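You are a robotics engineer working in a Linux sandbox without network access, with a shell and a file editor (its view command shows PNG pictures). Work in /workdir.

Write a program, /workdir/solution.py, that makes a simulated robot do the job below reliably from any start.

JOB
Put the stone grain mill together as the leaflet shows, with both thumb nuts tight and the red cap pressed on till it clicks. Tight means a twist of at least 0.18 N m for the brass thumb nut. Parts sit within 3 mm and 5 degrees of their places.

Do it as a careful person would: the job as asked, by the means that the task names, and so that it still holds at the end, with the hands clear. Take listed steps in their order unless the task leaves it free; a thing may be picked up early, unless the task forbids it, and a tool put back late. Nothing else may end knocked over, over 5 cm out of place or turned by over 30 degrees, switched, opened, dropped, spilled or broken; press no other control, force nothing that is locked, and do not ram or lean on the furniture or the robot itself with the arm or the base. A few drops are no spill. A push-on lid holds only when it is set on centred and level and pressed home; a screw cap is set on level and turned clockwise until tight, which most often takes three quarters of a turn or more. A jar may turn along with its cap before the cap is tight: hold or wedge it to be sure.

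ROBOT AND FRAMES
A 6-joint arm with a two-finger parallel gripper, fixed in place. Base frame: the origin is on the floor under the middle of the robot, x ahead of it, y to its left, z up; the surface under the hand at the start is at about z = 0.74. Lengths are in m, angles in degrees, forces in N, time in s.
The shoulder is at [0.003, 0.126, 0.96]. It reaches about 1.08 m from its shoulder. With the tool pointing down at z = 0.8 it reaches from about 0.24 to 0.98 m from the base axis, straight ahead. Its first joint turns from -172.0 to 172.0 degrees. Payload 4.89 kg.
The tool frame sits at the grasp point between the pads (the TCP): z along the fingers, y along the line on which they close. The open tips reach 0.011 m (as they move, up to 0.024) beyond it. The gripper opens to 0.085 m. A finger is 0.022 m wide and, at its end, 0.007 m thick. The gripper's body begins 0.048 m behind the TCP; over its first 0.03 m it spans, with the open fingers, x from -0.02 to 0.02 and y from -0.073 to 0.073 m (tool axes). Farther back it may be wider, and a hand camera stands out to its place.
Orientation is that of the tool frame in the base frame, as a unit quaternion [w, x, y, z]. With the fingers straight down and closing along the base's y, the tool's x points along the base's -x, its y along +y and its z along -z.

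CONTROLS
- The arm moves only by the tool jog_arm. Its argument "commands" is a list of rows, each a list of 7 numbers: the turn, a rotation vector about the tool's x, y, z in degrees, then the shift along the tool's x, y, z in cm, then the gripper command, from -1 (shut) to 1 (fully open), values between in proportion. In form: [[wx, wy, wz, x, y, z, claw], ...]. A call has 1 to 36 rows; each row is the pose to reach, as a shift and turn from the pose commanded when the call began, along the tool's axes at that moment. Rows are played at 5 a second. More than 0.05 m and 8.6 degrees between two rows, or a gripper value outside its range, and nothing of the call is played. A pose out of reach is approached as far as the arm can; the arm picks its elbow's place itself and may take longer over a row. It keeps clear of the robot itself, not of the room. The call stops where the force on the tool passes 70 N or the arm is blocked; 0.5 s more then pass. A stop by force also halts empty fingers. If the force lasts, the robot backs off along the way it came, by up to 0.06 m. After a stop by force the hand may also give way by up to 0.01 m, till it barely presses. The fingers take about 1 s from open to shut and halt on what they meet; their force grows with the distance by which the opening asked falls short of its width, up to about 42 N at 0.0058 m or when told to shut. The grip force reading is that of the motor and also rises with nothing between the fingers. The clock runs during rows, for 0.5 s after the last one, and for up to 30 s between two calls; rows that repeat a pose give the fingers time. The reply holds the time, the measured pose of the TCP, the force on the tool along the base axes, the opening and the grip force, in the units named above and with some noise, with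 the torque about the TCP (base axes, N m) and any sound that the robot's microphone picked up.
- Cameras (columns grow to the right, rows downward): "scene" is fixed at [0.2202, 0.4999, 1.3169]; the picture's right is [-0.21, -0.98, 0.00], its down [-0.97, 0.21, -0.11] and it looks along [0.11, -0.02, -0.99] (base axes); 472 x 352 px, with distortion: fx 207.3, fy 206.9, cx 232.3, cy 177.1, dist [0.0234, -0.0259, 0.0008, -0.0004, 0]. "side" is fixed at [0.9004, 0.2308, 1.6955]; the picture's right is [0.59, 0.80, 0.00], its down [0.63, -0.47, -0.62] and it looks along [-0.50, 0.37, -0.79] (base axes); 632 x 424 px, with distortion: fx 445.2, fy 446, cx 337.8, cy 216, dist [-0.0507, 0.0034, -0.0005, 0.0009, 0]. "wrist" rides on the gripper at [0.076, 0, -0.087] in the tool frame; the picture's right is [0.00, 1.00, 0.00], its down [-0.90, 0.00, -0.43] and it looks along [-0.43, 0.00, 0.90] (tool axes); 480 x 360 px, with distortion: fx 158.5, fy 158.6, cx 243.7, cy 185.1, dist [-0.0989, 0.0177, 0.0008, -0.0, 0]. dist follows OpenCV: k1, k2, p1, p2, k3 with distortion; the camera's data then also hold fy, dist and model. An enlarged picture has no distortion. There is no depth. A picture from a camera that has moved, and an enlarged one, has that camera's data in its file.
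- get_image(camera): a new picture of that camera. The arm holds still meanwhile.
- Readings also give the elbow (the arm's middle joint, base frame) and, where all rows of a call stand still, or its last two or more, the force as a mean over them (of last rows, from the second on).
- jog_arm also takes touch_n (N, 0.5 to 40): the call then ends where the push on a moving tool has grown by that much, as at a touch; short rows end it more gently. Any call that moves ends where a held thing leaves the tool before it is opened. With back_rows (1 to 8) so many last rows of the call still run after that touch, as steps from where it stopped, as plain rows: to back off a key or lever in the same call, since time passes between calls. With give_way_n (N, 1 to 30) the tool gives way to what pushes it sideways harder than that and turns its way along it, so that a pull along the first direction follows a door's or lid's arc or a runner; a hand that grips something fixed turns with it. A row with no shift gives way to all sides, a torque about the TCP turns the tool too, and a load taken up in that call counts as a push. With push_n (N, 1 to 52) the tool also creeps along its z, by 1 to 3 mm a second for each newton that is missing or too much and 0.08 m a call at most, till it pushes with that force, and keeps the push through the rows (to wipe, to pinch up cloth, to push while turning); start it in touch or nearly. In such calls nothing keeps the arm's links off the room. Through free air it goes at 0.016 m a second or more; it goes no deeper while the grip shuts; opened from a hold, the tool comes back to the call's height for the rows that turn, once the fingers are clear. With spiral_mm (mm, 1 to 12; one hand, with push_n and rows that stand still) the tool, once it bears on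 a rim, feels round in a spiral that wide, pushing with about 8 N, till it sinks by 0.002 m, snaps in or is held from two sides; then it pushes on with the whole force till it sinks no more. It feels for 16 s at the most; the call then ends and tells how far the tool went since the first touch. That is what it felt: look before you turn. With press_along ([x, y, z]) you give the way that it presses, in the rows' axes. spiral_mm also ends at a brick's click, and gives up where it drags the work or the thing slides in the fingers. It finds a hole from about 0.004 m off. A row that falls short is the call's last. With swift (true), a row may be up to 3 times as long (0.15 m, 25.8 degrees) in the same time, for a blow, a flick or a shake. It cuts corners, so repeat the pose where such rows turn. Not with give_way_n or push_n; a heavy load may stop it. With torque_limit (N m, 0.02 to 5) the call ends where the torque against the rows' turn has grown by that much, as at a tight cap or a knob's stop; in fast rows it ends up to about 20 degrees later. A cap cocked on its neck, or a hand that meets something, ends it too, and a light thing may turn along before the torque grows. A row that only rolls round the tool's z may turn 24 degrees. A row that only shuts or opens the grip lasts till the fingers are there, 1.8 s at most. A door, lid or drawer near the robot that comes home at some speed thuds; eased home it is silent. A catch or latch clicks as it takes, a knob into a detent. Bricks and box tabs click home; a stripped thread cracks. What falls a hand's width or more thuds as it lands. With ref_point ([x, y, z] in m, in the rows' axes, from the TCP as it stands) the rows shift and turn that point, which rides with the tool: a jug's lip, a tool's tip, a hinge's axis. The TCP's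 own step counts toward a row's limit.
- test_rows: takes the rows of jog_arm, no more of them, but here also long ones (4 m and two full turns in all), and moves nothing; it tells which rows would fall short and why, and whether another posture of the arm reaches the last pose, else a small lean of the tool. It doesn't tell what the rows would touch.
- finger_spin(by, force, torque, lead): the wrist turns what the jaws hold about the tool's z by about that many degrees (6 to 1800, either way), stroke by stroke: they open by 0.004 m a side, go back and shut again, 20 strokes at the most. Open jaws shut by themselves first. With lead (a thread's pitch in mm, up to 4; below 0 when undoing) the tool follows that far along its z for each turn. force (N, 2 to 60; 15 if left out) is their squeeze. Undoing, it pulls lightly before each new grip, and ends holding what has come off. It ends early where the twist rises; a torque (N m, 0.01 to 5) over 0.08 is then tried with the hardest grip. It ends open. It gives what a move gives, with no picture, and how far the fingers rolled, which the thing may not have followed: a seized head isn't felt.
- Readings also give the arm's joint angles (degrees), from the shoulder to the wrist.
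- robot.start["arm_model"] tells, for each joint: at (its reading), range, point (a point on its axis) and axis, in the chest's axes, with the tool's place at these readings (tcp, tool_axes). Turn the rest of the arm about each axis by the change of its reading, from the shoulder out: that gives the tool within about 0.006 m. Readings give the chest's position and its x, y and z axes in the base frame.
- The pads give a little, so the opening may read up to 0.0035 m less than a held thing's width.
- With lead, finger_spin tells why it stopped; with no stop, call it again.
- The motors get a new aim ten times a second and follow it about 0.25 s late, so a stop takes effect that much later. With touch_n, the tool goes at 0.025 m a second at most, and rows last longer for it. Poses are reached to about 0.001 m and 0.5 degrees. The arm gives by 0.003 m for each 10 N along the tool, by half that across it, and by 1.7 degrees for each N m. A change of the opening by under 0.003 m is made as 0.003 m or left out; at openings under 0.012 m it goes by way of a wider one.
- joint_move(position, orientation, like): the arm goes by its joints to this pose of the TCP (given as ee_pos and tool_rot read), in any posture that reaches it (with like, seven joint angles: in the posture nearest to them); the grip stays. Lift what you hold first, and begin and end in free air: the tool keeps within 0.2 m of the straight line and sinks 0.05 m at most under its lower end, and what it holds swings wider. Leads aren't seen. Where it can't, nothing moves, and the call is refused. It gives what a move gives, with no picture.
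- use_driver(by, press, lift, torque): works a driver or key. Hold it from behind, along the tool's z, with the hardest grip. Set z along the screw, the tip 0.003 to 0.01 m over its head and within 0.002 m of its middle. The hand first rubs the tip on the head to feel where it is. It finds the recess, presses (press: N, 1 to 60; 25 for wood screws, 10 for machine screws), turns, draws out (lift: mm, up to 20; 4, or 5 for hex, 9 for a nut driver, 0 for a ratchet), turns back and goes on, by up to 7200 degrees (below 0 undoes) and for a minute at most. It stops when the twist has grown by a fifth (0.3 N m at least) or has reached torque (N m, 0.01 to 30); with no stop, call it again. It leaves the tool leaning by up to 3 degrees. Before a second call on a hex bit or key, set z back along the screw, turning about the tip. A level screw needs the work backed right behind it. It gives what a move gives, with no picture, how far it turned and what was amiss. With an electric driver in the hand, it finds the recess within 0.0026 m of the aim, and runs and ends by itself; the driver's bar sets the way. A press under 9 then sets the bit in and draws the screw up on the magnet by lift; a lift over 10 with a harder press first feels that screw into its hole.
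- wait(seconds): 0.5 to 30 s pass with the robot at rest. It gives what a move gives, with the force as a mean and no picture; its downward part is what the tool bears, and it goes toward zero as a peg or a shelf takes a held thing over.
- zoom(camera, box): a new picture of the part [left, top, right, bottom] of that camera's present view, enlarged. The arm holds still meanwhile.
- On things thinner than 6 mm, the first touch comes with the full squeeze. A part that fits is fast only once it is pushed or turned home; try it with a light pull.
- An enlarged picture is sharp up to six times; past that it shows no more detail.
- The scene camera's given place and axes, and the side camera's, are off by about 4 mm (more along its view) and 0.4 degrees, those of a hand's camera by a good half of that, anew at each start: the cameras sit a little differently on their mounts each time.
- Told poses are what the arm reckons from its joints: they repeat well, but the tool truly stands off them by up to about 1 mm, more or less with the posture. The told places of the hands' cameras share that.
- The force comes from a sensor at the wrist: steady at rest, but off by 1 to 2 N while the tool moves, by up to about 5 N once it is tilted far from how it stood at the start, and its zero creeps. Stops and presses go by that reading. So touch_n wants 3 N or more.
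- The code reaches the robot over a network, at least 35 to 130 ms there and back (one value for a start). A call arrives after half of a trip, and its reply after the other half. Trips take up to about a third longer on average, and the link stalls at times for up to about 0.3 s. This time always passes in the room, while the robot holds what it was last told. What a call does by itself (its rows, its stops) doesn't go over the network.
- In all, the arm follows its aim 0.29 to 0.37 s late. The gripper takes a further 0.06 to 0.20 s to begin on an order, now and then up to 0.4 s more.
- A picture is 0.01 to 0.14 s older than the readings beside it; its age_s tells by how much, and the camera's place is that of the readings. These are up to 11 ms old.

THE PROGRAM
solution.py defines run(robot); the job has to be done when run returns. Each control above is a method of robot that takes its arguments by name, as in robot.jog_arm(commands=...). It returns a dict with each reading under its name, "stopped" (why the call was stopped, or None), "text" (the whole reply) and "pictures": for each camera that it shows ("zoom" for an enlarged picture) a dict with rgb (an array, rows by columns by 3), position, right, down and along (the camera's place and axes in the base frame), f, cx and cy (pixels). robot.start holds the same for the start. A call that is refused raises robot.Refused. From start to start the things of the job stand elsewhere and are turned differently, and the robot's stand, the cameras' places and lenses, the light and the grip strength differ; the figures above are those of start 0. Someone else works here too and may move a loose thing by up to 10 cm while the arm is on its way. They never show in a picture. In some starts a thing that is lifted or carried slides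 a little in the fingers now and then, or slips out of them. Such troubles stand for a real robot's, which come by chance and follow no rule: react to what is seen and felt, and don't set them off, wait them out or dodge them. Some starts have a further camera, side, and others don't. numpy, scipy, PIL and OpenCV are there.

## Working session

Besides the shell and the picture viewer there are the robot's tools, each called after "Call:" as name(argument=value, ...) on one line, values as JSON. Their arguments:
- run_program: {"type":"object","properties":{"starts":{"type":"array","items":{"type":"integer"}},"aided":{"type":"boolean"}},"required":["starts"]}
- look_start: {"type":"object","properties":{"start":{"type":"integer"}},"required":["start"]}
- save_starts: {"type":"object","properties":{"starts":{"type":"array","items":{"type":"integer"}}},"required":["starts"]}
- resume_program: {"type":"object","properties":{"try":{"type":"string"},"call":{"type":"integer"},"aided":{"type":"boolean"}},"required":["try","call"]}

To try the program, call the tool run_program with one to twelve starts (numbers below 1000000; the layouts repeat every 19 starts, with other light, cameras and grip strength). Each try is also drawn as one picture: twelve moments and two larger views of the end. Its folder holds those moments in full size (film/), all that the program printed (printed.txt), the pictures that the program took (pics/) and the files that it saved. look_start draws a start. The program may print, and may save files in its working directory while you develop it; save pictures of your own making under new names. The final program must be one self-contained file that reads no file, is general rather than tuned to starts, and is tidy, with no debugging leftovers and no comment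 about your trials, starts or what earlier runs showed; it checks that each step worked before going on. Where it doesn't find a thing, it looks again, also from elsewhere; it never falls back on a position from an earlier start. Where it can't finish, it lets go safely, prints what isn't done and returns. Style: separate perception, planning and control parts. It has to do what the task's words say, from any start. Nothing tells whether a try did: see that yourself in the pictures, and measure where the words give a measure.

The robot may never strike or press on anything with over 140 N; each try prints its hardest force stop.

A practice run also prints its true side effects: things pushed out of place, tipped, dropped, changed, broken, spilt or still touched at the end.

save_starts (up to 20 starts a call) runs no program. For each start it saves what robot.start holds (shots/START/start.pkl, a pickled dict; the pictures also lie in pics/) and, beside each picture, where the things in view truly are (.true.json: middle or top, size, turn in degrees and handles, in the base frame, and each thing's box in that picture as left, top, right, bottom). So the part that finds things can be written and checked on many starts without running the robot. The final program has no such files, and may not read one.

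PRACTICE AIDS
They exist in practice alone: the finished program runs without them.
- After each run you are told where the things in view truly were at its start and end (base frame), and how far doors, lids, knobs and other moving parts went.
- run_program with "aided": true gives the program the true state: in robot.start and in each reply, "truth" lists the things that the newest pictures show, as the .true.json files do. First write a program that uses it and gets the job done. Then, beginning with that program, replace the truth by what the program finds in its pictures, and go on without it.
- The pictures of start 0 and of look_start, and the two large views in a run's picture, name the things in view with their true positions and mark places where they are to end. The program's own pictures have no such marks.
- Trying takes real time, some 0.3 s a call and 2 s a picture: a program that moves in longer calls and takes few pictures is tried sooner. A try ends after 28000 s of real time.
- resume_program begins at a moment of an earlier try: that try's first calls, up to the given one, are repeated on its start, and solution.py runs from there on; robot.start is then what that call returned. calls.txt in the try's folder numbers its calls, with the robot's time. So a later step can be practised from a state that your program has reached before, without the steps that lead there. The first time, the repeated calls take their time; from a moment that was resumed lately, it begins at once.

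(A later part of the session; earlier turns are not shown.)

```bash
cd /workdir; cat src/g_planner.py
```

```text
# ======================================================================================
# Planning: the leaflet's steps, and how to hold each part and get it to its place
# ======================================================================================

class Step(namedtuple("Step", "model x y z entry guide drop", defaults=(STAND, 0))):
    """One step of the leaflet, in mm in the stand's frame: the part and its place, the height at which it first
    meets the mill, the part that guides it there, and how far above its place it has to be let go."""

    @property
    def place(self):
        return shift(self.x * MM, self.y * MM, self.z * MM)

    @property
    def focus(self):
        """The middle of what has to be seen to line the part up."""
        heights = {DRAWER: 40, BUSH: PLATE, BED: PLATE, SPINDLE: 73, CASING: PLATE, HOPPER: 119, BRIDGE: POST_TOP}
        return np.array([self.x, -70 if self.model is DRAWER else 0, heights.get(self.model, self.entry - 10)]) * MM

    @property
    def radius(self):
        return {DRAWER: 60, BUSH: 40, BED: 60, CASING: 70, HOPPER: 65, BRIDGE: 85}.get(self.model, 25) * MM

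    @property
    def way_out(self):
        return np.array([0.0, -1.0, 0.0]) if self.model is DRAWER else UP

    def way_left(self, local):
        """How far a part, at a pose in the stand's frame, still has to go along its way in."""
        return (local - self.place)[:3, 3] @ self.way_out

    def takes(self, local):
        """Whether a part is in its place, or so far along its way in that it can be pushed or screwed home."""
        miss = min((step_between(self.place, pose) for pose in self.model.turned(local, 2)),
                   key=lambda step: norm(step[3:]))
        most = {DRAWER: 80, NUT: 12, CAP: 7}.get(self.model, 0) * MM
        left = np.clip(miss[:3] @ self.way_out, 0, most)
        # A part that isn't home yet may hang a little; one on the spindle is turned as the spindle is.
        play = 1 + 2 * (left > 5 * MM)
        turned = norm(miss[3:5] if self.guide is SPINDLE else miss[3:])
        return norm(miss[:3] - left * self.way_out) < 3 * MM * play and turned < 5 * DEGREE * play


SPINDLE_TOP = 222
STEPS = (
    Step(DRAWER, 0, -25, 8, PLATE),
    Step(BUSH, 0, 0, 48, PLATE),
    Step(BED, 0, 0, 62, 74),
    Step(SPINDLE, 0, 0, 54, 82, BUSH),
    Step(RING, 0, 0, 74, SPINDLE_TOP, SPINDLE, 9.5),
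    Step(RUNNER, 0, 0, 83, SPINDLE_TOP, SPINDLE),
    Step(CASING, 0, 0, 62, SPINDLE_TOP),
    Step(HOPPER, 0, 0, 114, SPINDLE_TOP, CASING),
    *[Step(SLEEVE, x, 0, 122, POST_TOP) for x in POSTS],
    Step(BRIDGE, 0, 0, 172, SPINDLE_TOP),
    *[Step(NUT, x, 0, 184, POST_TOP, STAND, 7.5) for x in POSTS],
    Step(CRANK, 0, 0, 184, SPINDLE_TOP, SPINDLE),
    Step(CAP, 0, 0, 213.5, SPINDLE_TOP, SPINDLE, 2),
)
# How far from home the flour catcher is let go, and how far out its front is level with the stand's.
DRAWER_LET_GO, DRAWER_MOUTH = 37 * MM, 88.2 * MM
DRAWER_CORNER = np.array([34, 43.2, 0]) * MM


def drawer_entry(home):
    """Poses that bring the flour catcher's front into its narrow opening: one lower corner goes in first,
    is laid on the floor and then against the wall, and the rest is swung in after it."""
    stages = ((-2.5, -6, 2.5, 4.5, 4), (-2.5, 3, 2.5, 4.5, 4), (-2.5, 3, -0.8, 4.5, 4), (-2.5, 4.2, -0.8, 0, 4),
              (1.8, 4.2, -0.5, 0, 4), (1.8, 4.2, -0.5, 0, 0), (0, 10, 0.8, 0, 0), (0, 7, 0.8, 0, 0))
    return [home @ shift(x * MM, y * MM - DRAWER_MOUTH, z * MM) @
            about(DRAWER_CORNER, turn("z", yaw) @ turn("x", pitch)) for x, y, z, pitch, yaw in stages]


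class Hold:
    """Where the pads take a part, in mm in its frame: from above and closing along y, but turned by yaw and roll.

    Their corners may reach `depth` below the centre and, for a part that lies on its side, `aside` beside it.
    """

    def __init__(self, x, y, z, width, depth, yaw=0, roll=0, aside=None, cost=0.0):
        self.at = shift(x * MM, y * MM, z * MM) @ turn("z", yaw) @ turn("x", roll)
        self.width, self.depth, self.aside = width * MM, depth * MM, aside and aside * MM
        self.cost = cost + 0.3 * bool(aside)
        self.wide = min(self.width + 13 * MM, OPEN)
        self.loose = min(self.width + 9 * MM, OPEN)

    @property
    def leans(self):
        if self.aside:
            return 35, -35, 45, -45, 55, -55, 70, -70, 85, -85
        return 0, 8, -8, 16, -16, 25, -25, 32, -38, 40, 48

    def grips(self, lean):
        """The two tool poses, in the part's frame, that take it with a lean about the line of closing."""
        sin, cos = abs(np.sin(lean * DEGREE)), np.cos(lean * DEGREE)
        across = np.linspace(-1, 1, 45) * PAD_HALF_WIDTH
        inset = (self.depth - sin * (PAD_HALF_WIDTH - across)) / cos
        if self.aside:
            inset = np.minimum(inset, (self.aside - cos * (PAD_HALF_WIDTH + across)) / sin)
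        best = np.argmax(np.minimum(inset, PAD_HALF_WIDTH - np.abs(across)) - 0.01 * np.abs(across))
        anchor = shift(np.sign(lean) * across[best], 0, inset[best] - tip_reach(self.width))
        return [self.at @ turn("z", yaw) @ turn("y", 180 + lean) @ anchor for yaw in (0, 180)]

    def centred(self, pose, tool):
        """The pose that a part takes as the fingers close on it."""
        return shift(*-carry(inv(tool) @ pose, self.at[:3, 3])[1] * tool[:3, 1]) @ pose


def small_holds(z, width, depth, aside, depth_reversed):
    """Holds across a small round part: for when it stands, lies on its side, or stands on its head."""
    return [Hold(0, 0, z + 0.5, width, depth), Hold(0, 0, z, width, depth, aside=aside),
            Hold(0, 0, z, width, depth_reversed, roll=180, aside=aside)]


HOLDS = {
    STAND: [Hold(x, 0, 108, 17.8, 12, yaw) for x in POSTS for yaw in (0, 90)],
    DRAWER: [Hold(0, -31, 24, 67.4, 14, yaw=90), Hold(0, 41.5, 29, 3.4, 7, cost=0.6),
             *[Hold(x, 0, 29, 3.4, 7, yaw=90, cost=0.6) for x in (32, -32)]],
    BUSH: small_holds(20, 28, 5, 12, 4.5),
    BED: [Hold(0, 0, 12, 59.6, 6.5), *[Hold(0, 0, 12, 71.6, 6.5, yaw, cost=0.1) for yaw in (90, 55, 125)]],
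    SPINDLE: [Hold(0, 0, 145, 9.8, 14),
              *[Hold(0, 0, z, 9.8, 14, aside=4, cost=abs(z - 110) / 100) for z in (110, 145, 75, 45)]],
    RING: [Hold(0, 0, 6.2, 24.8, 4.8), Hold(0, 0, 5.5, 24.8, 4, aside=11)],
    RUNNER: [Hold(0, 0, 26, 28.8, 6.5, yaw) for yaw in (0, 45, 90, 135)],
    CASING: [Hold(0, 44.75, 50, 10, 8), Hold(0, 44.75, 50, 10, 8, aside=30)],
    HOPPER: [Hold(0, 49, 47, 3, 6), Hold(0, 49, 47, 3, 6, aside=30)],
    SLEEVE: [Hold(0, 0, 41, 17.8, 9), Hold(0, 0, 38, 17.8, 10, aside=7.4)],
    BRIDGE: [Hold(0, 0, 7, 28, 5), Hold(45, 0, 7, 28, 5, cost=0.6)],
    NUT: small_holds(9.5, 27.6, 5, 12, 4),
    CRANK: [Hold(24, 0, 24, 15.8, 5), Hold(89, 0, 50, 25.2, 14, yaw=90, aside=11),
            *[Hold(x, 0, 24, 6, depth, roll=roll, cost=cost)
              for x, depth, cost in ((55, 8, 0.1), (35, 8, 0.05), (55, 2, 0.7)) for roll in (90, -90)]],
    CAP: small_holds(7.5, 23.8, 5, 10, 5),
}


@lru_cache(maxsize=None)
def grips_for(model):
    """(cost, hold, tool pose in the part's frame) for all the ways to take a part, the handiest first."""
    options = []
    for hold in HOLDS[model]:
        sides = (0,) if model.period < 360 and not hold.at[:2, 3].any() else (0, 0.3 * (model is DRAWER))
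        options += [(hold.cost + side + max(lean / 100, -lean / 50), hold, grip)
                    for lean in hold.leans for side, grip in zip(sides, hold.grips(lean))
                    if model.body.distance(carry(grip, hand_probes(hold.loose)[0])).min() >= 0]
    return sorted(options, key=lambda option: option[0])


# The poses in which a part may be let go, the moves from there that lead back out into free air,
# the things that the part has to keep off on that way, and the holds that mustn't be used.
Seat = namedtuple("Seat", "poses way avoid barred", defaults=((),))
# A tool pose, its cost, and the loose parts that stand in its way.
Reach = namedtuple("Reach", "cost tool blockers")
# How a part gets to a seat: its pose as the hold sees it, and the tool poses in which it is taken and let go.
Transfer = namedtuple("Transfer", "cost hold pose take give blockers")
OUT_OF_REACH = Reach(np.inf, None, [])


def upwards(height):
    return [shift(z=z) for z in spaced(0, height, 25 * MM)]


class Planner:
    """Chooses grips and places that the arm can reach and that keep clear of the scene."""

    # How high the hand waits over a part that it is to take, and a part over the mouth of its seat.
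    HOVER, STANDOFF = 50 * MM, 18 * MM

    def __init__(self, kinematics, scene, arm):
        self.kinematics, self.scene, self.arm = kinematics, scene, arm
        # The poses through which the stand has yet to be slid.
        self.stand_way = []

    def seat(self, step):
        """The seat for a step; if its guide isn't the stand, right on the axis of the guide's top."""
        place, guide = self.scene.stand.pose @ step.place, self.scene.fitted(step.guide)
        if guide.model is not STAND:
            top = carry(guide.pose, guide.model.height * UP)
            place = shift(*top[:2], place[2, 3]) @ turn("z", heading(place))
        if guide.model is SPINDLE:
            place = place @ turn("z", (heading(guide.pose) - heading(place) + 45) % 90 - 45)
        avoid = self.scene.standing(self.scene.board, *self.scene.mill)
        if step.model is DRAWER:
            inside = place @ shift(0, -DRAWER_LET_GO, 0.8 * MM)
            way = [inside, *drawer_entry(place)[::2][::-1], inside @ shift(0, -58 * MM, self.HOVER)]
            return Seat([inside], [pose @ inv(inside) for pose in way], avoid)
        rise = (step.entry - step.z - step.drop) * MM + self.STANDOFF
        return Seat(step.model.turned(place @ shift(z=step.drop * MM)), upwards(rise), avoid)

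    def _best(self, tools, way, checks):
        """The best of some tool poses. Each check names points on the tool, their margins and things to keep off."""
        tools = np.array([tool for tool in tools if abs(tool[2, 1]) < 0.25 and tool[2, 2] < -0.5])
        if not len(tools):
            return OUT_OF_REACH
        poses = np.array([move @ tools for move in way]).swapaxes(0, 1)
        joints = self.kinematics.solve(poses.reshape(-1, 4, 4)).reshape(len(tools), len(way), 6)
        costs = self.kinematics.strain(joints.reshape(-1, 6)).reshape(len(tools), -1).max(axis=1)
        costs += 0.1 * angle_between(tools[:, :3, 0], self.arm.pose[:3, 0]).clip(0, 45) / 45
        costs += 2 * np.abs(tools[:, 2, 1])
        best = OUT_OF_REACH
        for index in np.argsort(costs + 1e-4 * np.abs(joints[:, 0, 5])):
            cost, blockers = costs[index], []
            if not cost < best.cost - 0.01:
                break
            links = self.kinematics.chain(joints[index])[1], LINK_RADIUS, self.scene.standing()
            for points, margins, things in [*checks, links]:
                if cost < best.cost - 0.01:
                    points = points if points.ndim == 3 else carry(poses[index], points)
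                    gaps = gaps_to(things, points, margins).min(axis=0)
                    blockers += [thing for thing, gap in zip(things, gaps) if gap < 0 and thing not in blockers]
                    cost += 0.3 * np.sum((1 - gaps / AMPLE).clip(0, 1.2) ** 2) + 2 * np.sum(gaps < 0)
                if any(thing.bearer or thing not in self.scene.parts for thing in blockers):
                    cost = np.inf
            if cost < best.cost - 0.01:
                best = Reach(cost, tools[index], blockers)
        return best

    def taking(self, thing, hold, grip):
        others = self.scene.standing(thing)
        return self._best([pose @ grip for pose in thing.model.turned(thing.pose)], upwards(self.HOVER),
                          [(*hand_probes(hold.width), others), (*hand_probes(hold.wide), others)])

    def giving(self, thing, hold, grip, seat):
        others = self.scene.standing(thing)
        part = carry(inv(grip), thing.model.body.skin(6 * MM)), 2 * MM, [t for t in seat.avoid if t is not thing]
        return self._best([pose @ grip for pose in seat.poses], seat.way,
                          [(*hand_probes(hold.width), others), (*hand_probes(hold.loose), others), part])

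    def delivery(self, held, hold, seat):
        """The tool pose that brings a held part, as it now sits, into a seat; None if there is none."""
        reach = self.giving(held, hold, inv(held.local), seat)
        return None if reach.blockers else reach.tool

    def transfer(self, thing, seat):
        """The best way to take a thing so that it can be put in the seat; None if there is none."""
        best, least = None, np.inf
        for penalty, hold, grip in grips_for(thing.model):
            if penalty < least and hold not in seat.barred:
                take = self.taking(thing, hold, grip)
                give = self.giving(thing, hold, grip, seat) if penalty + take.cost < least else OUT_OF_REACH
                if penalty + take.cost + give.cost < least:
                    least = penalty + take.cost + give.cost
                    best = Transfer(least, hold, take.tool @ inv(grip), take.tool, give.tool,
                                    take.blockers + give.blockers)
        return best

    def pushing(self, step):
        """The tool pose in which the shut fingertips rest against the knob of the flour catcher when it is home."""
        knob = self.scene.stand.pose @ step.place @ shift(0, -62 * MM, 18.5 * MM)
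        tools = [knob @ grip for grip in Hold(0, -11, 0, 0, 5, yaw=90).grips(0)]
        start = shift(*-(step.way_left(self.scene.drawer.local) + 6 * MM) * knob[:3, 1])
        others = self.scene.standing(self.scene.drawer)
        return self._best(tools, [SAME, start, shift(z=self.HOVER) @ start], [(*hand_probes(0), others)]).tool

    def over(self, pose, hold, part=None, room=25 * MM):
        """The upright tool pose in which the fingers take a hold on a round part; None if out of reach."""
        tools = [shift(*pose[:3, 3]) @ turn("z", yaw) @ hold.grips(0)[0] for yaw in range(0, 360, 10)]
        return self._best(tools, upwards(room), [(*hand_probes(hold.wide), self.scene.standing(part))]).tool

    def stand_suits(self, pose):
        """Whether, with the stand in that pose, the flour catcher can be slid in and both nuts can be turned."""
        stand, here = self.scene.stand, self.scene.stand.pose
        stand.put(pose)
        seat = self.seat(STEPS[0])
        drawer = (self.giving(self.scene.drawer, hold, grip, seat).tool for _, hold, grip in grips_for(DRAWER)[:6])
        nuts = (self.over(pose @ step.place, HOLDS[NUT][0], room=50 * MM) for step in STEPS if step.model is NUT)
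        suits = any(tool is not None for tool in drawer) and all(tool is not None for tool in nuts)
        stand.put(here)
        return suits

    def _stand_fits(self, way):
        """Whether the stand, on a way, stays on the board and keeps off what can't be moved."""
        scene, board = self.scene, inv(self.scene.board.pose)
        bounds = np.maximum(np.abs(board @ scene.stand.pose)[:2, 3] + MM, BOARD.body.high[:2] - 70 * MM)
        fixed = scene.standing(scene.board, scene.stand, *scene.parts)
        return ((np.abs(board @ way[-1])[:2, 3] < bounds).all()
                and gaps_to(fixed, carry(np.array(way), STAND.body.skin(15 * MM)), 3 * MM).min() >= 0)

    def _stand_seat(self, way):
        """The seat for sliding the stand along a way, if possible by the post that has farther to go, as the stand
        may turn between the fingers; None if it can't be slid there."""
        stand = self.scene.stand
        holds = sorted(HOLDS[STAND], key=lambda hold: norm(((way[-1] - stand.pose) @ hold.at)[:3, 3]))
        moves, avoid = [pose @ inv(way[-1]) for pose in way[::-1]], self.scene.standing(self.scene.board, stand)
        seats = [Seat(way[-1:], moves, avoid, barred) for barred in (holds[:2], holds[2:])]
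        return next((seat for seat in seats if self.transfer(stand, seat)), None)

    def stand_stage(self):
        """The seat for the next stage of the stand's way to the nearest pose that suits it well; or None."""
        here, counts = self.scene.stand.pose, (-10, -7, -5, -3, -2, -1, 0, 1, 2, 3, 5, 7, 10)
        for x, y, yaw in sorted(grid(counts, counts, counts), key=norm):
            goal = here @ shift(14 * MM * x, 14 * MM * y) @ turn("z", 7 * yaw)
            way = straight(here, goal, 15 * MM, 7.5)
            if len(way) > 1 and self._stand_fits(way) and all(map(self.stand_suits, way[-2:])):
                seat = self._stand_seat(way[:3])
                if seat:
                    self.stand_way = way
                    return seat
        return None

    def _in_the_way(self, thing):
        """What a waiting part has to keep off: the other things, and the ways of the stand and the flour catcher."""
        things = self.scene.standing(self.scene.board, thing) + [Thing(STAND, pose) for pose in self.stand_way]
        if self.scene.drawer.bearer is not self.scene.stand and thing.model is not DRAWER:
            things.append(Thing(CORRIDOR, [self.scene.stand.pose, *self.stand_way][-1]))
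        return things

    def free_spots(self, thing):
        """Other places on the board where a part may wait: roomy, not far from it and easy to reach."""
        radius, avoid = thing.model.body.radius, self._in_the_way(thing)
        inside = BOARD.body.high[:2] - 0.6 * radius - 10 * MM
        places = grid(*[spaced(-half, half, 0.02) for half in inside], [0])
        spots = carry(self.scene.board.pose, places)
        room = np.min([body.distance(spots + 10 * MM * UP, 0.2, pose)
                       for body, pose in solids_of(other for other in avoid if other is not self.scene.table)], axis=0)
        # The table ends just beyond the near edge of the board.
        room = np.minimum(room, places[:, 1] + BOARD.body.high[1] + 15 * MM)
        away = norm(spots - thing.middle, axis=1)
        merit = np.minimum(room - radius, 0.05) - 0.03 * away - 0.05 * (away < 0.1)
        merit -= 0.15 * np.abs(norm((spots - self.kinematics.root)[:, :2], axis=1) - 0.58)
        for _ in range(8):
            spot = spots[np.argmax(merit)]
            merit[norm(spots - spot, axis=1) < 0.05] = -np.inf
            yield spot

    def parkings(self, thing):
        """Seats in which a part may wait: upright ones first, then those in which it lies on its side."""
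        model, holder, avoid = thing.model, self.scene.holder, self._in_the_way(thing)
        yaws = [turn("z", yaw) for yaw in range(0, 360, 15)]
        top_heavy = model in (SPINDLE, CRANK)
        if top_heavy and not holder.missing:
            hole = holder.pose @ shift(56.2 * MM * (model is CRANK), 0, 4 * MM)
            # The crank tips over in its hole unless its arm lies along the holder.
            poses = [hole @ yaw for yaw in yaws if model is SPINDLE or abs(yaw[0, 0]) > 0.8]
            yield Seat(poses, upwards(16 * MM + self.STANDOFF),
                       [other for other in avoid if other is not holder])
        upright = [] if top_heavy else [SAME]
        on_side = [pose for rest in model.rests if abs(rest[2, 2]) < 0.1 for pose in model.turned(rest, 90)]
        for rests in (upright, on_side):
            rests = [shift(*-carry(rest, model.body.middle) * [1, 1, 0]) @ rest for rest in rests]
            for spot in self.free_spots(thing) if rests else ():
                yield Seat([shift(*spot) @ yaw @ rest for yaw in yaws for rest in rests], upwards(25 * MM), avoid)

    def detour(self, thing, goal=None, depth=2):
        """A part and a waiting place for it: the first move that gets a thing out of the way or, if a goal is given,
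        to where it can be taken on to that goal. None if there is none."""
        parkings, blockers = list(self.parkings(thing)), []
        for parking in parkings:
            there = self.transfer(thing, parking)
            blockers += there.blockers if there else []
            if not there or there.blockers:
                continue
            if not goal:
                return thing, parking
            lies = parking.poses[0][2, 2] < 0.5
            goals = [goal, parkings[0]] if lies else [goal]
            singles = [parking._replace(poses=[pose]) for pose in parking.poses]
            for seat in singles if lies or thing.model.period else [parking]:
                there = self.transfer(thing, seat)
                if there and not there.blockers and self._leads_on(thing, seat.poses[0], goals):
                    return thing, seat
        return self.detour(blockers[0], None, depth - 1) if blockers and depth else None

    def _leads_on(self, thing, pose, goals):
        here, thing.local = thing.local, pose
        onward = [self.transfer(thing, goal) for goal in goals]
        thing.local = here
        return any(transfer and (transfer.cost < 3 or transfer.blockers) for transfer in onward)

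    def way_clear(self, held):
        """The two shifts that get a held part off what it is in or over: out of the stand's opening, and up."""
        scene, skin, stand = self.scene, held.skin, self.scene.stand.pose
        x, y, z = components(inv(stand), skin) / MM
        inside = y[(np.abs(x) < 36) & (y < 19) & (z < 46)].max(initial=-np.inf) + 74
        if held.model is DRAWER and inside > 0:
            return -inside * MM * stand[:3, 1], self.HOVER * UP
        points = np.vstack([thing.skin for thing in scene.mill])
        below = ((points > skin.min(axis=0)) & (points < skin.max(axis=0)))[:, :2].all(axis=1)
        top = points[below, 2].max(initial=scene.ground)
        return 0 * UP, max(top + self.STANDOFF - skin[:, 2].min(), self.HOVER) * UP


# ======================================================================================
# Planning: routes through free air, and places to look from
# ======================================================================================

class Router:
    """Finds ways and viewpoints for the hand with what it holds."""

    FLIGHT = 90 * MM

    def __init__(self, kinematics, scene, arm):
        self.kinematics, self.scene, self.arm = kinematics, scene, arm

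    @property
    def load(self):
        return [part for part in self.scene.parts if part.bearer is self.arm]

    def probes(self):
        """Points on the hand and its load, in the tool frame, and the margin that each has to keep."""
        points, margins = hand_probes(round(self.arm.width / MM) * MM)
        for part in self.load:
            skin = carry(part.local, part.model.body.skin(8 * MM))
            points, margins = np.vstack([points, skin]), np.r_[margins, np.full(len(skin), MM)]
        return points, margins

    def headroom(self, tool):
        """How high above the board the hand and its load are in a pose."""
        return carry(tool, self.probes()[0])[:, 2].min() - self.scene.ground

    def _gaps(self, poses):
        things, (points, margins) = self.scene.standing(), self.probes()
        links = self.kinematics.chain(self.kinematics.solve(poses))[1]
        return np.minimum(gaps_to(things, carry(poses, points), margins), gaps_to(things, links, LINK_RADIUS))

    def reachable(self, poses):
        return np.isfinite(self.kinematics.strain(self.kinematics.solve(poses)))

    def within_reach(self, offset):
        """As much of a shift from the tool's pose as the arm can make."""
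        shares = np.linspace(1, 0, 11)
        reached = self.reachable([shift(*share * offset) @ self.arm.pose for share in shares])
        return offset * (shares[np.argmax(reached)] if reached.any() else 0.3)

    def _is_clear(self, rows, needed):
        """Whether rows keep their distance from everything and, from the first that is well in reach on, stay so."""
        reached = self.reachable(rows)
        return reached[np.argmax(reached):].all() and (self._gaps(np.array(rows)) > needed).all()

    def _way_up(self, pose, level, needed):
        """Rows from a pose up to a level: straight up if that is clear and in reach, else slanted; or None."""
        rise, inwards = level - self.headroom(pose), unit((self.kinematics.root - pose[:3, 3]) * [1, 1, 0])
        if rise <= 0:
            return [pose]
        for aside in [0 * UP, *[carry(turn("z", yaw), 0.06 * inwards) for yaw in range(0, 360, 45)]]:
            tops = np.array([shift(*rise * UP + aside + pull * inwards) @ pose
                             for pull in sorted(spaced(-0.3, 0.3, 0.015), key=abs)])
            for top in tops[self.reachable(tops)][:1]:
                rows = [pose, *self.kinematics.sweep(pose, top)]
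                if self._is_clear(rows, needed):
                    return rows
        return None

    def route(self, goal):
        """Rows that lead the tool clear of everything to above the goal, and rows that lead down to it; or None."""
        start = self.arm.pose
        ends = np.array([start, goal])
        if np.isnan(self.kinematics.solve(ends)).any():
            return None
        near = norm((start - goal)[:2, 3]) < 0.12 and angle_between(start[:3, 0], goal[:3, 0]) < 30
        levels = [-1, max(map(self.headroom, ends))] * bool(near) + list(self.FLIGHT + 0.04 * np.arange(8))
        for clearance in (AMPLE, 4 * MM):
            needed = np.minimum(self._gaps(ends).min(axis=0), clearance) - 2 * MM
            for level in levels:
                up = self._way_up(start, level, needed)
                down = up and self._way_up(goal, level, needed)
                across = down and self.kinematics.sweep(up[-1], down[-1])
                if across and self._is_clear([up[-1], *across], needed):
                    return up[1:] + up[1:][-1:] + across, down[-2::-1]
        return None

    def over_spot(self, held, spots):
        """A tool pose in which a part hangs over one of some spots, however it sits in the fingers; or None."""
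        tools = (shift(*spot + (held.model.body.radius + 30 * MM) * UP) @ turn("z", yaw) @ shift(*-held.middle) @
                 self.arm.pose for spot in spots for yaw in (0, 45, -45, 90, -90, 180))
        return next((tool for tool in tools if self._is_clear([tool], 5 * MM)), None)

    def viewpoint(self, target, height, way, down):
        """A tool pose from whose camera the target lies along about that way, with `down` down in the picture."""
        outwards = unit((target - self.kinematics.root) * [1, 1, 0])
        for pull in (0, 0.15, 0.3, 0.5, 0.75, 1.1):
            z = unit(way + pull * outwards)
            y = unit(np.cross(down, z))
            for roll in (0, 20, -20, 45, -45, 90, -90):
                pose = np.eye(4)
                pose[:3, :3] = np.c_[np.cross(y, z), y, z]
                pose = pose @ turn("z", roll) @ turn("y", 9)
                pose[:3, 3] = target + z * height / z[2] - pose[:3, :3] @ CAMERA_IN_HAND
                if self._is_clear([pose], 5 * MM):
                    return pose
        return None

    def outlooks(self, tool, thing, focus, radius):
        """Up to two poses near a tool pose, turned like it and apart from each other, that show a thing's focus."""
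        offsets = np.array([[reach * np.cos(angle), reach * np.sin(angle), rise] for rise in (0.005, 0.04, 0.09, 0.17)
                            for reach, count in ((0, 1), (0.025, 8), (0.055, 8), (0.095, 8), (0.15, 8))
                            for angle in np.linspace(0, 2 * np.pi, count, endpoint=False)])
        poses = np.array([shift(*offset) @ tool for offset in offsets])
        usable = self.reachable(poses)
        if usable.any():
            usable[usable] = self._gaps(poses[usable]).min(axis=1) > 3 * MM
        points = carry(thing.pose, np.vstack([edge[0] for edge in thing.model.edges]))
        points = points[norm(points - focus, axis=1) < radius][::2]
        merit = np.full(len(poses), -np.inf)
        for index in np.flatnonzero(usable):
            eye, along = (poses[index] @ LENS)[:3, [3, 2]].T
            bodies = [(hand_body(self.arm.width), poses[index]), *self.scene.hiding(self.scene.holder),
                      *[(part.model.body, poses[index] @ part.local) for part in self.load]]
            hidden = np.any([body.hides(carry(inv(at), points), carry(inv(at), eye)) for body, at in bodies], axis=0)
            aside = angle_between(focus - eye, along)
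            merit[index] = 1 - hidden.mean() - 1.5 * norm(offsets[index]) - max(aside - 36, 0) / 20
        best = np.argmax(merit)
        sight = unit(focus - carry(poses[best], CAMERA_IN_HAND))
        second = merit + 6 * np.minimum(norm(np.cross(offsets - offsets[best], sight), axis=1), 0.045)
        return [poses[index] for index in dict.fromkeys((np.argmax(second), best)) if usable[index]]
```

```bash
cd /workdir; cat src/f_kinematics.py; cat src/e_scene.py
```

```text
# ======================================================================================
# Planning: the arm's joints and what the arm has to keep clear of
# ======================================================================================

class Kinematics:
    """The arm's joints: the base turn, three parallel joints, and the two joints of the wrist."""

    COMFORT = np.array([[-100, 118], [-50, 100], [14, 152], [45, 225], [25, 155], [-168, 168]])
    # The robot's mast stands behind the arm: base turns, and how far the upper arm may lean back at them.
    MAST = (20, 26, 70, 100, 118), (-50, -13, -12, -3, 5)

    def __init__(self, start):
        model = start["arm_model"]
        used = [0, 1, 3, 4, 5, 6]
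        points, axes = np.array(model["point"])[used], np.array(model["axis"])[used]
        self.root = points[0] + np.array(start["chest position"])
        self.upper, self.fore = norm(np.cross(np.diff(points[1:4], axis=0), axes[1]), axis=1)
        self.wrist = abs((points[5] - points[4]) @ axes[4])
        self.aside = (points[4] - points[0]) @ axes[1]
        self.tool = (np.array(model["tcp"]) - points[4]) @ axes[5]

    @staticmethod
    def _axes(base):
        zero = np.zeros_like(base)
        return np.stack([np.cos(base), np.sin(base), zero], -1), np.stack([-np.sin(base), np.cos(base), zero], -1)

    def chain(self, joints):
        """Tool poses, and points along the forearm and wrist, for rows of joint angles."""
        base, lift, elbow, pitch, swing, roll = np.transpose(joints) * DEGREE
        out, side = self._axes(base)

        def leaning(angle):
            return np.sin(angle)[:, None] * out + np.cos(angle)[:, None] * UP

        links = [self.root + self.upper * leaning(lift) + share * self.fore * leaning(lift + elbow)
                 for share in np.linspace(0, 1, 7)]
        links += [links[-1] + share * self.aside * side for share in (0.5, 1, 1.2)]
        link = leaning(lift + elbow - pitch + np.pi / 2)
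        links += [links[-2] + share * self.wrist * link for share in (0.5, 1)]
        z = np.cos(swing)[:, None] * side + np.sin(swing)[:, None] * leaning(lift + elbow - pitch + np.pi)
        x = -np.cos(roll)[:, None] * link - np.sin(roll)[:, None] * np.cross(z, link)
        poses = np.tile(SAME, (len(base), 1, 1))
        poses[:, :3] = np.stack([x, np.cross(z, x), z, links[-1] + self.tool * z], -1)
        return poses, np.stack(links, 1)

    def solve(self, poses):
        """Joint angles (elbow up) for a stack of tool poses; NaN where out of reach."""
        poses = np.asarray(poses)
        x, z = poses[:, :3, 0], poses[:, :3, 2]
        centre = poses[:, :3, 3] - self.tool * z - self.root
        with np.errstate(invalid="ignore"):
            base = np.arctan2(centre[:, 1], centre[:, 0]) - np.arcsin(self.aside / norm(centre[:, :2], axis=1))
            out, side = self._axes(base)
            swing = np.arccos(np.sum(z * side, axis=1))
            slope = np.pi / 2 - np.arctan2(np.sum(z * out, axis=1), -z[:, 2])
            link = np.sin(slope)[:, None] * out + np.cos(slope)[:, None] * UP
            centre = centre - self.wrist * link
            ahead, above = np.sum(centre * out, axis=1), centre[:, 2]
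            squares = ahead ** 2 + above ** 2 - self.upper ** 2 - self.fore ** 2
            elbow = np.arccos(squares / (2 * self.upper * self.fore))
        lift = np.arctan2(ahead, above) - np.arctan2(self.fore * np.sin(elbow), self.upper + self.fore * np.cos(elbow))
        roll = np.arctan2(-np.sum(x * np.cross(z, link), axis=1), -np.sum(x * link, axis=1))
        return np.stack([base, lift, elbow, lift + elbow + np.pi / 2 - slope, swing, roll], -1) / DEGREE

    def strain(self, joints):
        """A cost for each row of joint angles: small in the middle of their ranges, infinite outside."""
        base, lift, elbow, pitch = joints.T[:4]
        tucked = 152 - 0.7 * (lift + elbow - pitch - 30) - elbow
        slack = np.c_[np.minimum(joints - self.COMFORT[:, 0], self.COMFORT[:, 1] - joints),
                      2 * (lift - np.interp(base, *self.MAST)), 2 * tucked]
        cost = 0.5 * np.sum(np.maximum(1 - slack / 20, 0) ** 2, axis=1)
        return np.where((slack >= 0).all(axis=1), cost, np.inf)

    def sweep(self, first, last):
        """Tool poses, close enough to be rows of a move, as the joints turn evenly from one pose to another,
        but for the upper arm leaning forward where it passes the mast."""
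        ends = self.solve([first, last])
        count = int(np.abs(ends[1] - ends[0]).max() / 7) + 1
        while True:
            joints = np.linspace(*ends, count + 1)
            lean = np.maximum(np.interp(joints[:, 0], *self.MAST) + 0.5 - joints[:, 1], 0)
            joints[:, [1, 3]] += np.maximum(lean - np.linspace(lean[0], lean[-1], count + 1), 0)[:, None]
            poses = self.chain(joints)[0]
            steps = np.array([step_between(*pair) for pair in zip(poses, poses[1:])])
            excess = max(norm(steps[:, :3], axis=1).max() / 0.025, norm(steps[:, 3:], axis=1).max() / (7.5 * DEGREE))
            if excess <= 1:
                return list(poses[1:])
            count = int(count * excess) + 1


AMPLE, LINK_RADIUS = 10 * MM, 65 * MM


def gaps_to(things, points, margins):
    """For each set of points and each thing: how far the points stay beyond their margins, up to AMPLE."""
    gaps = np.full((len(points), len(things)), AMPLE)
    matters = np.max(margins) + AMPLE
    spread = components(SAME, points)
    low, high = spread.min(axis=2).T - matters, spread.max(axis=2).T + matters
    for index, (body, pose) in enumerate(solids_of(things)):
        middle, half = carry(pose, body.middle), np.abs(pose[:3, :3]) @ (body.high - body.middle)
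        near = ((low < middle + half) & (high > middle - half)).all(axis=1)
        if near.any():
            gaps[near, index] = np.minimum((body.distance(points[near], matters, pose) - margins).min(axis=1), AMPLE)
    return gaps


@lru_cache(maxsize=100)
def hand_probes(opening):
    """Points on the hand, denser towards the fingertips, and the margin that each has to keep."""
    body = hand_body(opening)
    fine, coarse = body.skin(4 * MM), body.skin(11 * MM)
    points = np.vstack([fine[fine[:, 2] > 0], coarse[coarse[:, 2] <= 0]])
    return points, 0.5 * MM + 0.03 * (body.high[2] - points[:, 2] - 10 * MM).clip(0)
# ======================================================================================
# Perception: what stands where
# ======================================================================================

class Thing:
    """Something in the room. Its pose is kept relative to what bears it: the room (None), the stand or the arm.

    A missing thing keeps the pose in which it was last known. One that has tumbled may lie anyhow.
    """

    def __init__(self, model, pose=None):
        self.model, self.local, self.bearer, self.missing, self.tumbled = model, pose, None, pose is None, False

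    @property
    def pose(self):
        return self.local if self.bearer is None else self.bearer.pose @ self.local

    @property
    def middle(self):
        return carry(self.pose, self.model.body.middle)

    @property
    def skin(self):
        return carry(self.pose, self.model.body.skin(6 * MM))

    def put(self, pose, bearer=None):
        self.local, self.bearer, self.missing = pose if bearer is None else inv(bearer.pose) @ pose, bearer, False

    def lose(self):
        self.put(self.pose)
        self.missing, self.tumbled = True, self.model is not STAND


def solids_of(things):
    return [(thing.model.body, thing.pose) for thing in things]


class Find(namedtuple("Find", "model pose edges paint shown")):
    """A fitted pose, how well the pictures bear out its edges and its paints, and what share of it they show."""

    @property
    def plainness(self):
        """How plainly the edges show, allowing for the faint ones of the upright spindle, which mirrors the room."""
        return self.edges + 0.1 * (self.model is SPINDLE and self.pose[2, 2] > 0.99)

    @property
    def telling(self):
        """Whether enough of the shape shows to tell it; any straight edge may pass for a bit of the spindle."""
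        return self.shown > {STAND: 0.1, SPINDLE: 0.35}.get(self.model, 0.2)

    @property
    def sure(self):
        return self.plainness > 0.5 and self.paint > 0.25 and self.telling

    @property
    def score(self):
        return np.nan_to_num(self.edges) + 0.3 * self.paint


def best_of(finds):
    return max(finds, key=lambda find: find.score)


def level_pivot(model, pose):
    """The frame in the middle of a model that has the room's axes."""
    return inv(pose) @ shift(*carry(pose, model.body.middle))


def examine(model, pose, views, spreads, reach=0.0, pivot=None, others=()):
    """Fit a model with the first of the spreads, or with a later, looser one that does clearly better."""
    pivot = level_pivot(model, pose) if pivot is None else pivot
    best, support = None, np.nan
    for spread in spreads:
        fitted, edges = fit(model, pose, views, spread, reach, pivot, others)
        if best is None or edges > support + 0.025:
            best, support = fitted, edges
    shown = max(len(Sighting(view, model, best, others)) for view in views) / sum(len(edge[0]) for edge in model.edges)
    return Find(model, best, support, paint_support(model, best, views, others), shown)


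def improve(find, views, spread, changes, pivot=None, others=()):
    """Fit anew after each of some changes to a find's pose, for as long as one of them does clearly better."""
    for _ in range(3):
        frame = level_pivot(find.model, find.pose) if pivot is None else pivot
        best = best_of([examine(find.model, find.pose @ frame @ change @ inv(frame), views, [spread], 3 * MM, pivot,
                                others) for change in changes])
        if best.score < find.score + 0.02 or best.shown < 0.6 * find.shown:
            break
        find = best
    return find


class Grip:
    """Keeps track of how a part sits between the pads, where it may slide and swing."""

    FREE, CLOSE = leeway(2, 0.7, 4, 1, 5, 1), leeway(0.7, 0.7, 0.3, 0.4, 0.5, 0.7)
    SLIDES = [*[shift(z=z * MM) for z in (3, 7, 12)], *[turn("y", angle) for angle in (5, -5, 12, -12, 20, -20)]]

    def __init__(self, thing, tool, width):
        self.thing, self.seen, self.edges = thing, None, 0.0
        self.pinch = shift(z=tip_reach(width) - 5 * MM) @ turn("y", np.arcsin(-tool[2, 0]) / DEGREE)

    @property
    def sights(self):
        """The (point, radius) balls that have to be pictured."""
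        if self.thing.model is SPINDLE:
            return [(carry(self.thing.pose, z * MM * UP), 30 * MM) for z in (14, 155)]
        return [(self.thing.middle, self.thing.model.body.radius + 10 * MM)]

    def update(self, views, others):
        """Correct the part's pose; whether it has slid since the last look. If it isn't seen, it has tumbled."""
        thing, pivot = self.thing, inv(self.thing.local) @ self.pinch
        tool, slid = thing.bearer.pose, False
        find = free = examine(thing.model, thing.pose, views, [self.FREE], 6 * MM, pivot, others)
        if self.seen is not None:
            find = examine(thing.model, tool @ self.seen, views, [self.CLOSE], 0.0, pivot, others)
        if not find.edges > max(0.45, self.edges - 0.06, free.edges - 0.08):
            free = improve(free, views, self.FREE, self.SLIDES, pivot, others)
            find = find if find.edges > free.edges - 0.08 else free
        thing.tumbled = not find.edges > 0.38
        if thing.tumbled:
            return True
        if self.seen is not None:
            sightings = [Sighting(view, thing.model, find.pose) for view in views]
            slid = any(len(seen) and seen.apart(find.pose, tool @ self.seen) > 0.9 * MM for seen in sightings)
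        if slid:
            thing.local = inv(tool) @ find.pose @ inv(self.seen) @ thing.local
        self.seen, self.edges = inv(tool) @ find.pose, find.edges
        pose, edges = fit(thing.model, thing.pose, views, self.CLOSE, 2 * MM, pivot, others)
        thing.put(pose if edges > find.edges - 0.1 else find.pose, thing.bearer)
        return slid


class Scene:
    """The things of the job, as last seen."""

    RESTING = leeway(4, 4, 0.8, 0.3, 0.3, 5), leeway(4, 4, 4, 4, 4, 5)
    TWISTS = [turn("z", 4), turn("z", -4)]
    TILTS = [*[turn(axis, angle) for axis in "xy" for angle in (12, -12)], shift(z=6 * MM), shift(z=-6 * MM), *TWISTS]
    # Shifts by which a large rectangle may be mistaken, when some other straight edge is taken for one of its own.
    SHIFTS = [shift(*way * 15 * MM * count) for way in np.eye(3)[:2] for count in (-4, -3, -2, -1, 1, 2, 3, 4)]
    # Turns by which a part may be mistaken from afar.
    LOOKALIKES = {SPINDLE: (22, 45, 67), RUNNER: range(15, 180, 15)}
    # Heights above the board, in mm, at which a fallen part is looked for: anywhere, and on the mill.
    LOW_LIFTS, HIGH_LIFTS = (0, -12, 10, 20, 32), (62, 72, 82, 101, 120, 132, 146, 166, 184)

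    def __init__(self):
        self.camera = Camera()
        self.fixtures = self.board, self.table, self.leaflet = Thing(BOARD), Thing(TABLE), Thing(LEAFLET)
        self.board.local = shift(z=TABLE_HEIGHT + 11 * MM)
        self.stand, self.holder = Thing(STAND), Thing(HOLDER)
        self.parts = [Thing(model) for model in (DRAWER, BUSH, BED, SPINDLE, RING, RUNNER, CASING, HOPPER,
                                                 SLEEVE, SLEEVE, BRIDGE, NUT, NUT, CRANK, CAP)]
        self.drawer = self.parts[0]
        # For each model, the places at which it was taken to be and couldn't be had.
        self.doubts = defaultdict(list)

    @property
    def ground(self):
        return self.board.pose[2, 3]

    @property
    def loose(self):
        """The things that stand by themselves, found or not."""
        return [thing for thing in (self.stand, self.holder, *self.parts) if thing.bearer is None]

    @property
    def missing(self):
        return [thing for thing in self.loose if thing.missing]

    @property
    def mill(self):
        return [self.stand, *[part for part in self.parts if part.bearer is self.stand]]

    def fitted(self, model):
        return next(thing for thing in self.mill if thing.model is model)

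    def standing(self, *without):
        """Everything with a known place that isn't in the hand."""
        return [thing for thing in (*self.fixtures, self.stand, self.holder, *self.parts)
                if thing.bearer in (None, self.stand) and not (thing.bearer or thing).missing and thing not in without]

    def hiding(self, *without):
        return solids_of(self.standing(self.board, self.table, *without))

    def find_board(self, views, base):
        """Look for the board all round the robot's base. Its y is made to point away from the robot."""
        mosaic = Mosaic(views, base[:2] - 1.1, base[:2] + 1.1, self.ground, cell=6 * MM)
        spread = leeway(10, 10, 3, 0, 0, 3)
        find = best_of([examine(BOARD, pose, views, [spread], 10 * MM) for pose in mosaic.likely_poses(BOARD, 0, 4)])
        find = improve(find, views, spread, self.SHIFTS, SAME)
        if find.edges > 0.45 and find.paint > 0.3:
            self._set_board(max(BOARD.turned(find.pose), key=lambda pose: pose[:3, 1] @ (pose[:3, 3] - base)))

    def _set_board(self, pose):
        self.board.put(pose)
        self.table.put(pose)

    def refit_board(self, views, z_spread):
        """Correct the board's pose, and take its colour as the measure for all others."""
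        spread = leeway(8, 8, z_spread, 0, 0, 2)
        find = examine(BOARD, self.board.pose, views, [spread], 10 * MM, SAME)
        self._set_board(improve(find, views, spread, self.SHIFTS, SAME).pose)
        points = carry(self.board.pose, grid(spaced(-0.4, 0.4, 0.02), spaced(-0.15, 0.15, 0.02), [0]))
        colours = [view.sample(view.pixels(points))[view.shows(points)] for view in views]
        self.camera.board_colour = np.median(np.vstack(colours), axis=0)

    def find_leaflet(self, views):
        behind, yaw = carry(self.board.pose, np.array([0, 0.3, -7 * MM])), heading(self.board.pose)
        mosaic = Mosaic(views, behind[:2] - 0.7, behind[:2] + 0.7, behind[2], cell=5 * MM)
        spread = leeway(12, 12, 2, 0, 0, 5)
        find = best_of([examine(LEAFLET, pose, views, [spread], 15 * MM)
                        for pose in mosaic.likely_poses(LEAFLET, 0, 12, (yaw - 40, yaw + 40))])
        find = improve(find, views, spread, self.SHIFTS + self.TWISTS, SAME)
        if find.edges > 0.6:
            self.leaflet.put(find.pose)

    def calibrate(self, views):
        """Find the camera's true place, the stand's front and the board's height from views all round the stand."""
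        for reach in (8 * MM, 0.0):
            pose, _ = fit(STAND, self.stand.pose, views, leeway(6, 6, 6, 0.1, 0.1, 2), reach, camera=self.camera)
            find = best_of([examine(STAND, pose @ turn("z", yaw), views, [leeway(2, 2, 2, 0.1, 0.1, 1)])
                            for yaw in (0, 180)])
            self.stand.put(find.pose)
        if find.sure:
            self._set_board(shift(z=find.pose[2, 3] - self.ground) @ self.board.pose)
        self.stand.missing = not find.sure

    def search(self, views, things, near=None):
        """Look for missing things near a point, or all over the board."""
        corners = carry(self.board.pose, grid([-0.5, 0.5], [-0.22, 0.3], [0])) if near is None else [near]
        margin = 0.0 if near is None else 0.22
        patches = [(np.min(corners, axis=0) - margin, np.max(corners, axis=0) + margin, self.LOW_LIFTS)]
        if not self.stand.missing and any(thing.tumbled for thing in things):
            patches.append((self.stand.middle - 0.12, self.stand.middle + 0.12, self.HIGH_LIFTS))
        mosaics = [(Mosaic(views, low[:2], high[:2], self.ground), lifts) for low, high, lifts in patches]
        kinds = {thing.model: thing for thing in sorted(things, key=lambda thing: thing.tumbled)}
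        finds = [find for thing in kinds.values() for find in self._finds(thing, self._guesses(thing, mosaics), views)]
        for find in sorted(map(self._discounted, finds), key=lambda find: -find.score):
            wanted = [thing for thing in things if thing.missing and thing.model is find.model]
            if wanted and find.sure and self._is_possible(find):
                wanted[0].put(find.pose)

    def doubt(self, thing):
        """Count a thing as missing, and hold its place against it. A part that misleads twice may have tumbled."""
        self.doubts[thing.model].append(thing.middle)
        thing.missing = True
        thing.tumbled |= thing in self.parts and len(self.doubts[thing.model]) > 1

    def _discounted(self, find):
        middle = carry(find.pose, find.model.body.middle)
        count = sum(norm(place - middle) < 15 * MM for place in self.doubts[find.model])
        return find._replace(edges=find.edges - 0.1 * count)

    def _guesses(self, thing, mosaics):
        """Poses in which a missing thing may be: where the mosaics suggest it, and where it was or has fallen."""
        model, poses = thing.model, []
        rests = range(len(model.rests)) if thing.tumbled or model is CRANK else [0]
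        if model is SPINDLE and not self.holder.missing:
            poses += [self.holder.pose @ shift(z=4 * MM) @ turn("z", yaw) for yaw in (0, *self.LOOKALIKES[SPINDLE])]
        if thing.tumbled:
            poses += [pose for mosaic, lifts in mosaics for lift in lifts for rest in rests
                      for pose in mosaic.likely_poses(model, rest, 2 if lift else 5, lift=lift * MM)]
        elif not poses:
            poses += [pose for rest in rests for pose in mosaics[0][0].likely_poses(model, rest, 5)]
        if thing.local is None:
            return poses
        if model is STAND:
            poses = [pose @ turn("z", 180 * (pose[:3, 0] @ thing.pose[:3, 0] < 0)) for pose in poses]
        heights = spaced(0, 0.23, 6 * MM) + self.ground - thing.pose[2, 3] if thing.tumbled else [0]
        return poses + [shift(z=height) @ thing.pose for height in heights]

    def _finds(self, thing, poses, views):
        def hiding(pose):
            borne = [(part.model.body, pose @ part.local) for part in self.parts if part.bearer is thing]
            return borne + self.hiding(self.holder)

        finds = [examine(thing.model, pose, views, self.RESTING, 4 * MM, others=hiding(pose)) for pose in poses]
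        if thing.tumbled:
            likely = sorted((find for find in finds if find.shown > 0.2 and self._is_possible(find, 8 * MM)),
                            key=lambda find: -find.score)[:4]
            finds += [improve(find, views, self.RESTING[1], self.TILTS, others=hiding(None)) for find in likely]
        return finds

    def _is_possible(self, find, slack=0.0):
        """Whether a find rests on something and is clear of what is known; the mill and the holder may take a part."""
        points, borne = carry(find.pose, find.model.body.skin(5 * MM)), False
        for thing in self.standing():
            gaps = thing.model.body.distance(points, 0.02, thing.pose) + slack
            borne |= gaps.min() < 9 * MM + 2 * slack
            nests = thing in self.mill and thing.model is not find.model
            sunk = np.mean(gaps < (-5 * MM if thing in self.fixtures else -2 * MM * nests)) > 0.03
            twin = norm(thing.middle - points.mean(axis=0)) < 8 * MM and not nests
            if (sunk or twin) and not (thing is self.holder and find.model in (SPINDLE, CRANK)):
                return False
        return borne

    def confirm(self, thing, views):
        """Correct the pose of a loose thing from close views; it counts as missing if they don't show it there."""
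        model, others = thing.model, self.hiding(thing, self.holder)
        turns = [about(model.body.middle, turn("z", yaw)) for yaw in self.LOOKALIKES.get(model, ())]
        turns += [model.flip] if thing.tumbled and model in (BUSH, NUT, CAP) else []
        find = examine(model, thing.pose, views, self.RESTING, 6 * MM, others=others)
        if thing.tumbled or not find.edges > 0.56:
            find = improve(find, views, self.RESTING[1], self.TILTS if thing.tumbled else self.TWISTS, others=others)
        find = best_of([find, *[examine(model, find.pose @ change, views, self.RESTING, 4 * MM, others=others)
                                for change in turns]])
        if find.plainness > 0.5 and find.paint > 0.1 and find.telling:
            thing.put(find.pose)
        else:
            self.doubt(thing)
        return not thing.missing

    def review(self, view, around):
        """Whether a view bears out the loose things near a point; any that it should show and doesn't is missing."""
        near = [thing for thing in self.loose
                if not thing.missing and norm((thing.middle - around)[:2]) < 0.22 and thing is not self.holder]
        for thing in near:
            find = examine(thing.model, thing.pose, [view], [leeway(2, 2, 1, 0.3, 0.3, 2)], 3 * MM,
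                           others=self.hiding(thing, self.holder))
            thing.missing = find.shown > (0.15 if thing is self.stand else 0.4) and find.score < 0.42
        return not any(thing.missing for thing in near)

    def confirm_stand(self, wide, close):
        """Correct the stand's pose from a wide view and close ones; it counts as missing if they don't show it."""
        stand, spread = self.stand, leeway(3, 3, 0.5, 0.05, 0.05, 2)
        level, others = shift(*stand.pose[:2, 3], self.ground) @ turn("z", heading(stand.pose)), self.hiding(stand)
        find = examine(STAND, level, [wide, *close], [spread], others=others)
        if not find.edges > 0.56:
            rough = examine(STAND, level, [wide], [leeway(6, 6, 0.5, 0.05, 0.05, 4)], 12 * MM, others=others)
            find = best_of([find, examine(STAND, rough.pose, [wide, *close], [spread], others=others)])
            find = improve(find, [wide, *close], spread, self.TWISTS, others=others)
        stand.missing = not find.edges > 0.4
        if not stand.missing:
            stand.put(find.pose)
        return not stand.missing

    def refine_guide(self, part, views):
        """Correct the pose of a fitted part within the play that it has."""
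        spread = leeway(0.6, 0.6, 0.5, 0.3, 0.3, 4) if part.model is SPINDLE else leeway(0.7, 0.7, 0.5, 0.1, 0.1, 0)
        find = examine(part.model, part.pose, views, [spread], 4 * MM, SAME, self.hiding(part))
        if find.edges > 0.4:
            part.put(find.pose, self.stand)

    def find_fitted(self, part, views, way):
        """The best fit for a part on the mill, which is tried as it was left, shifted along its way in, and cocked."""
        spread = leeway(0.4, 2, 0.1, 0.05, 0.05, 0.2) if part is self.drawer else leeway(1.5, 1.5, 2, 1, 1, 2)
        others, shifts = self.hiding(part), [shift(*offset * MM * way) for offset in (4, -4, 10, -10)]
        find = examine(part.model, part.pose, views, [spread], 3 * MM, SAME, others)
        find = improve(find, views, spread, shifts, SAME, others)
        if part is not self.drawer and not find.plainness > 0.58:
            find = improve(find, views, self.RESTING[1], self.TILTS, others=others)
        return find
```

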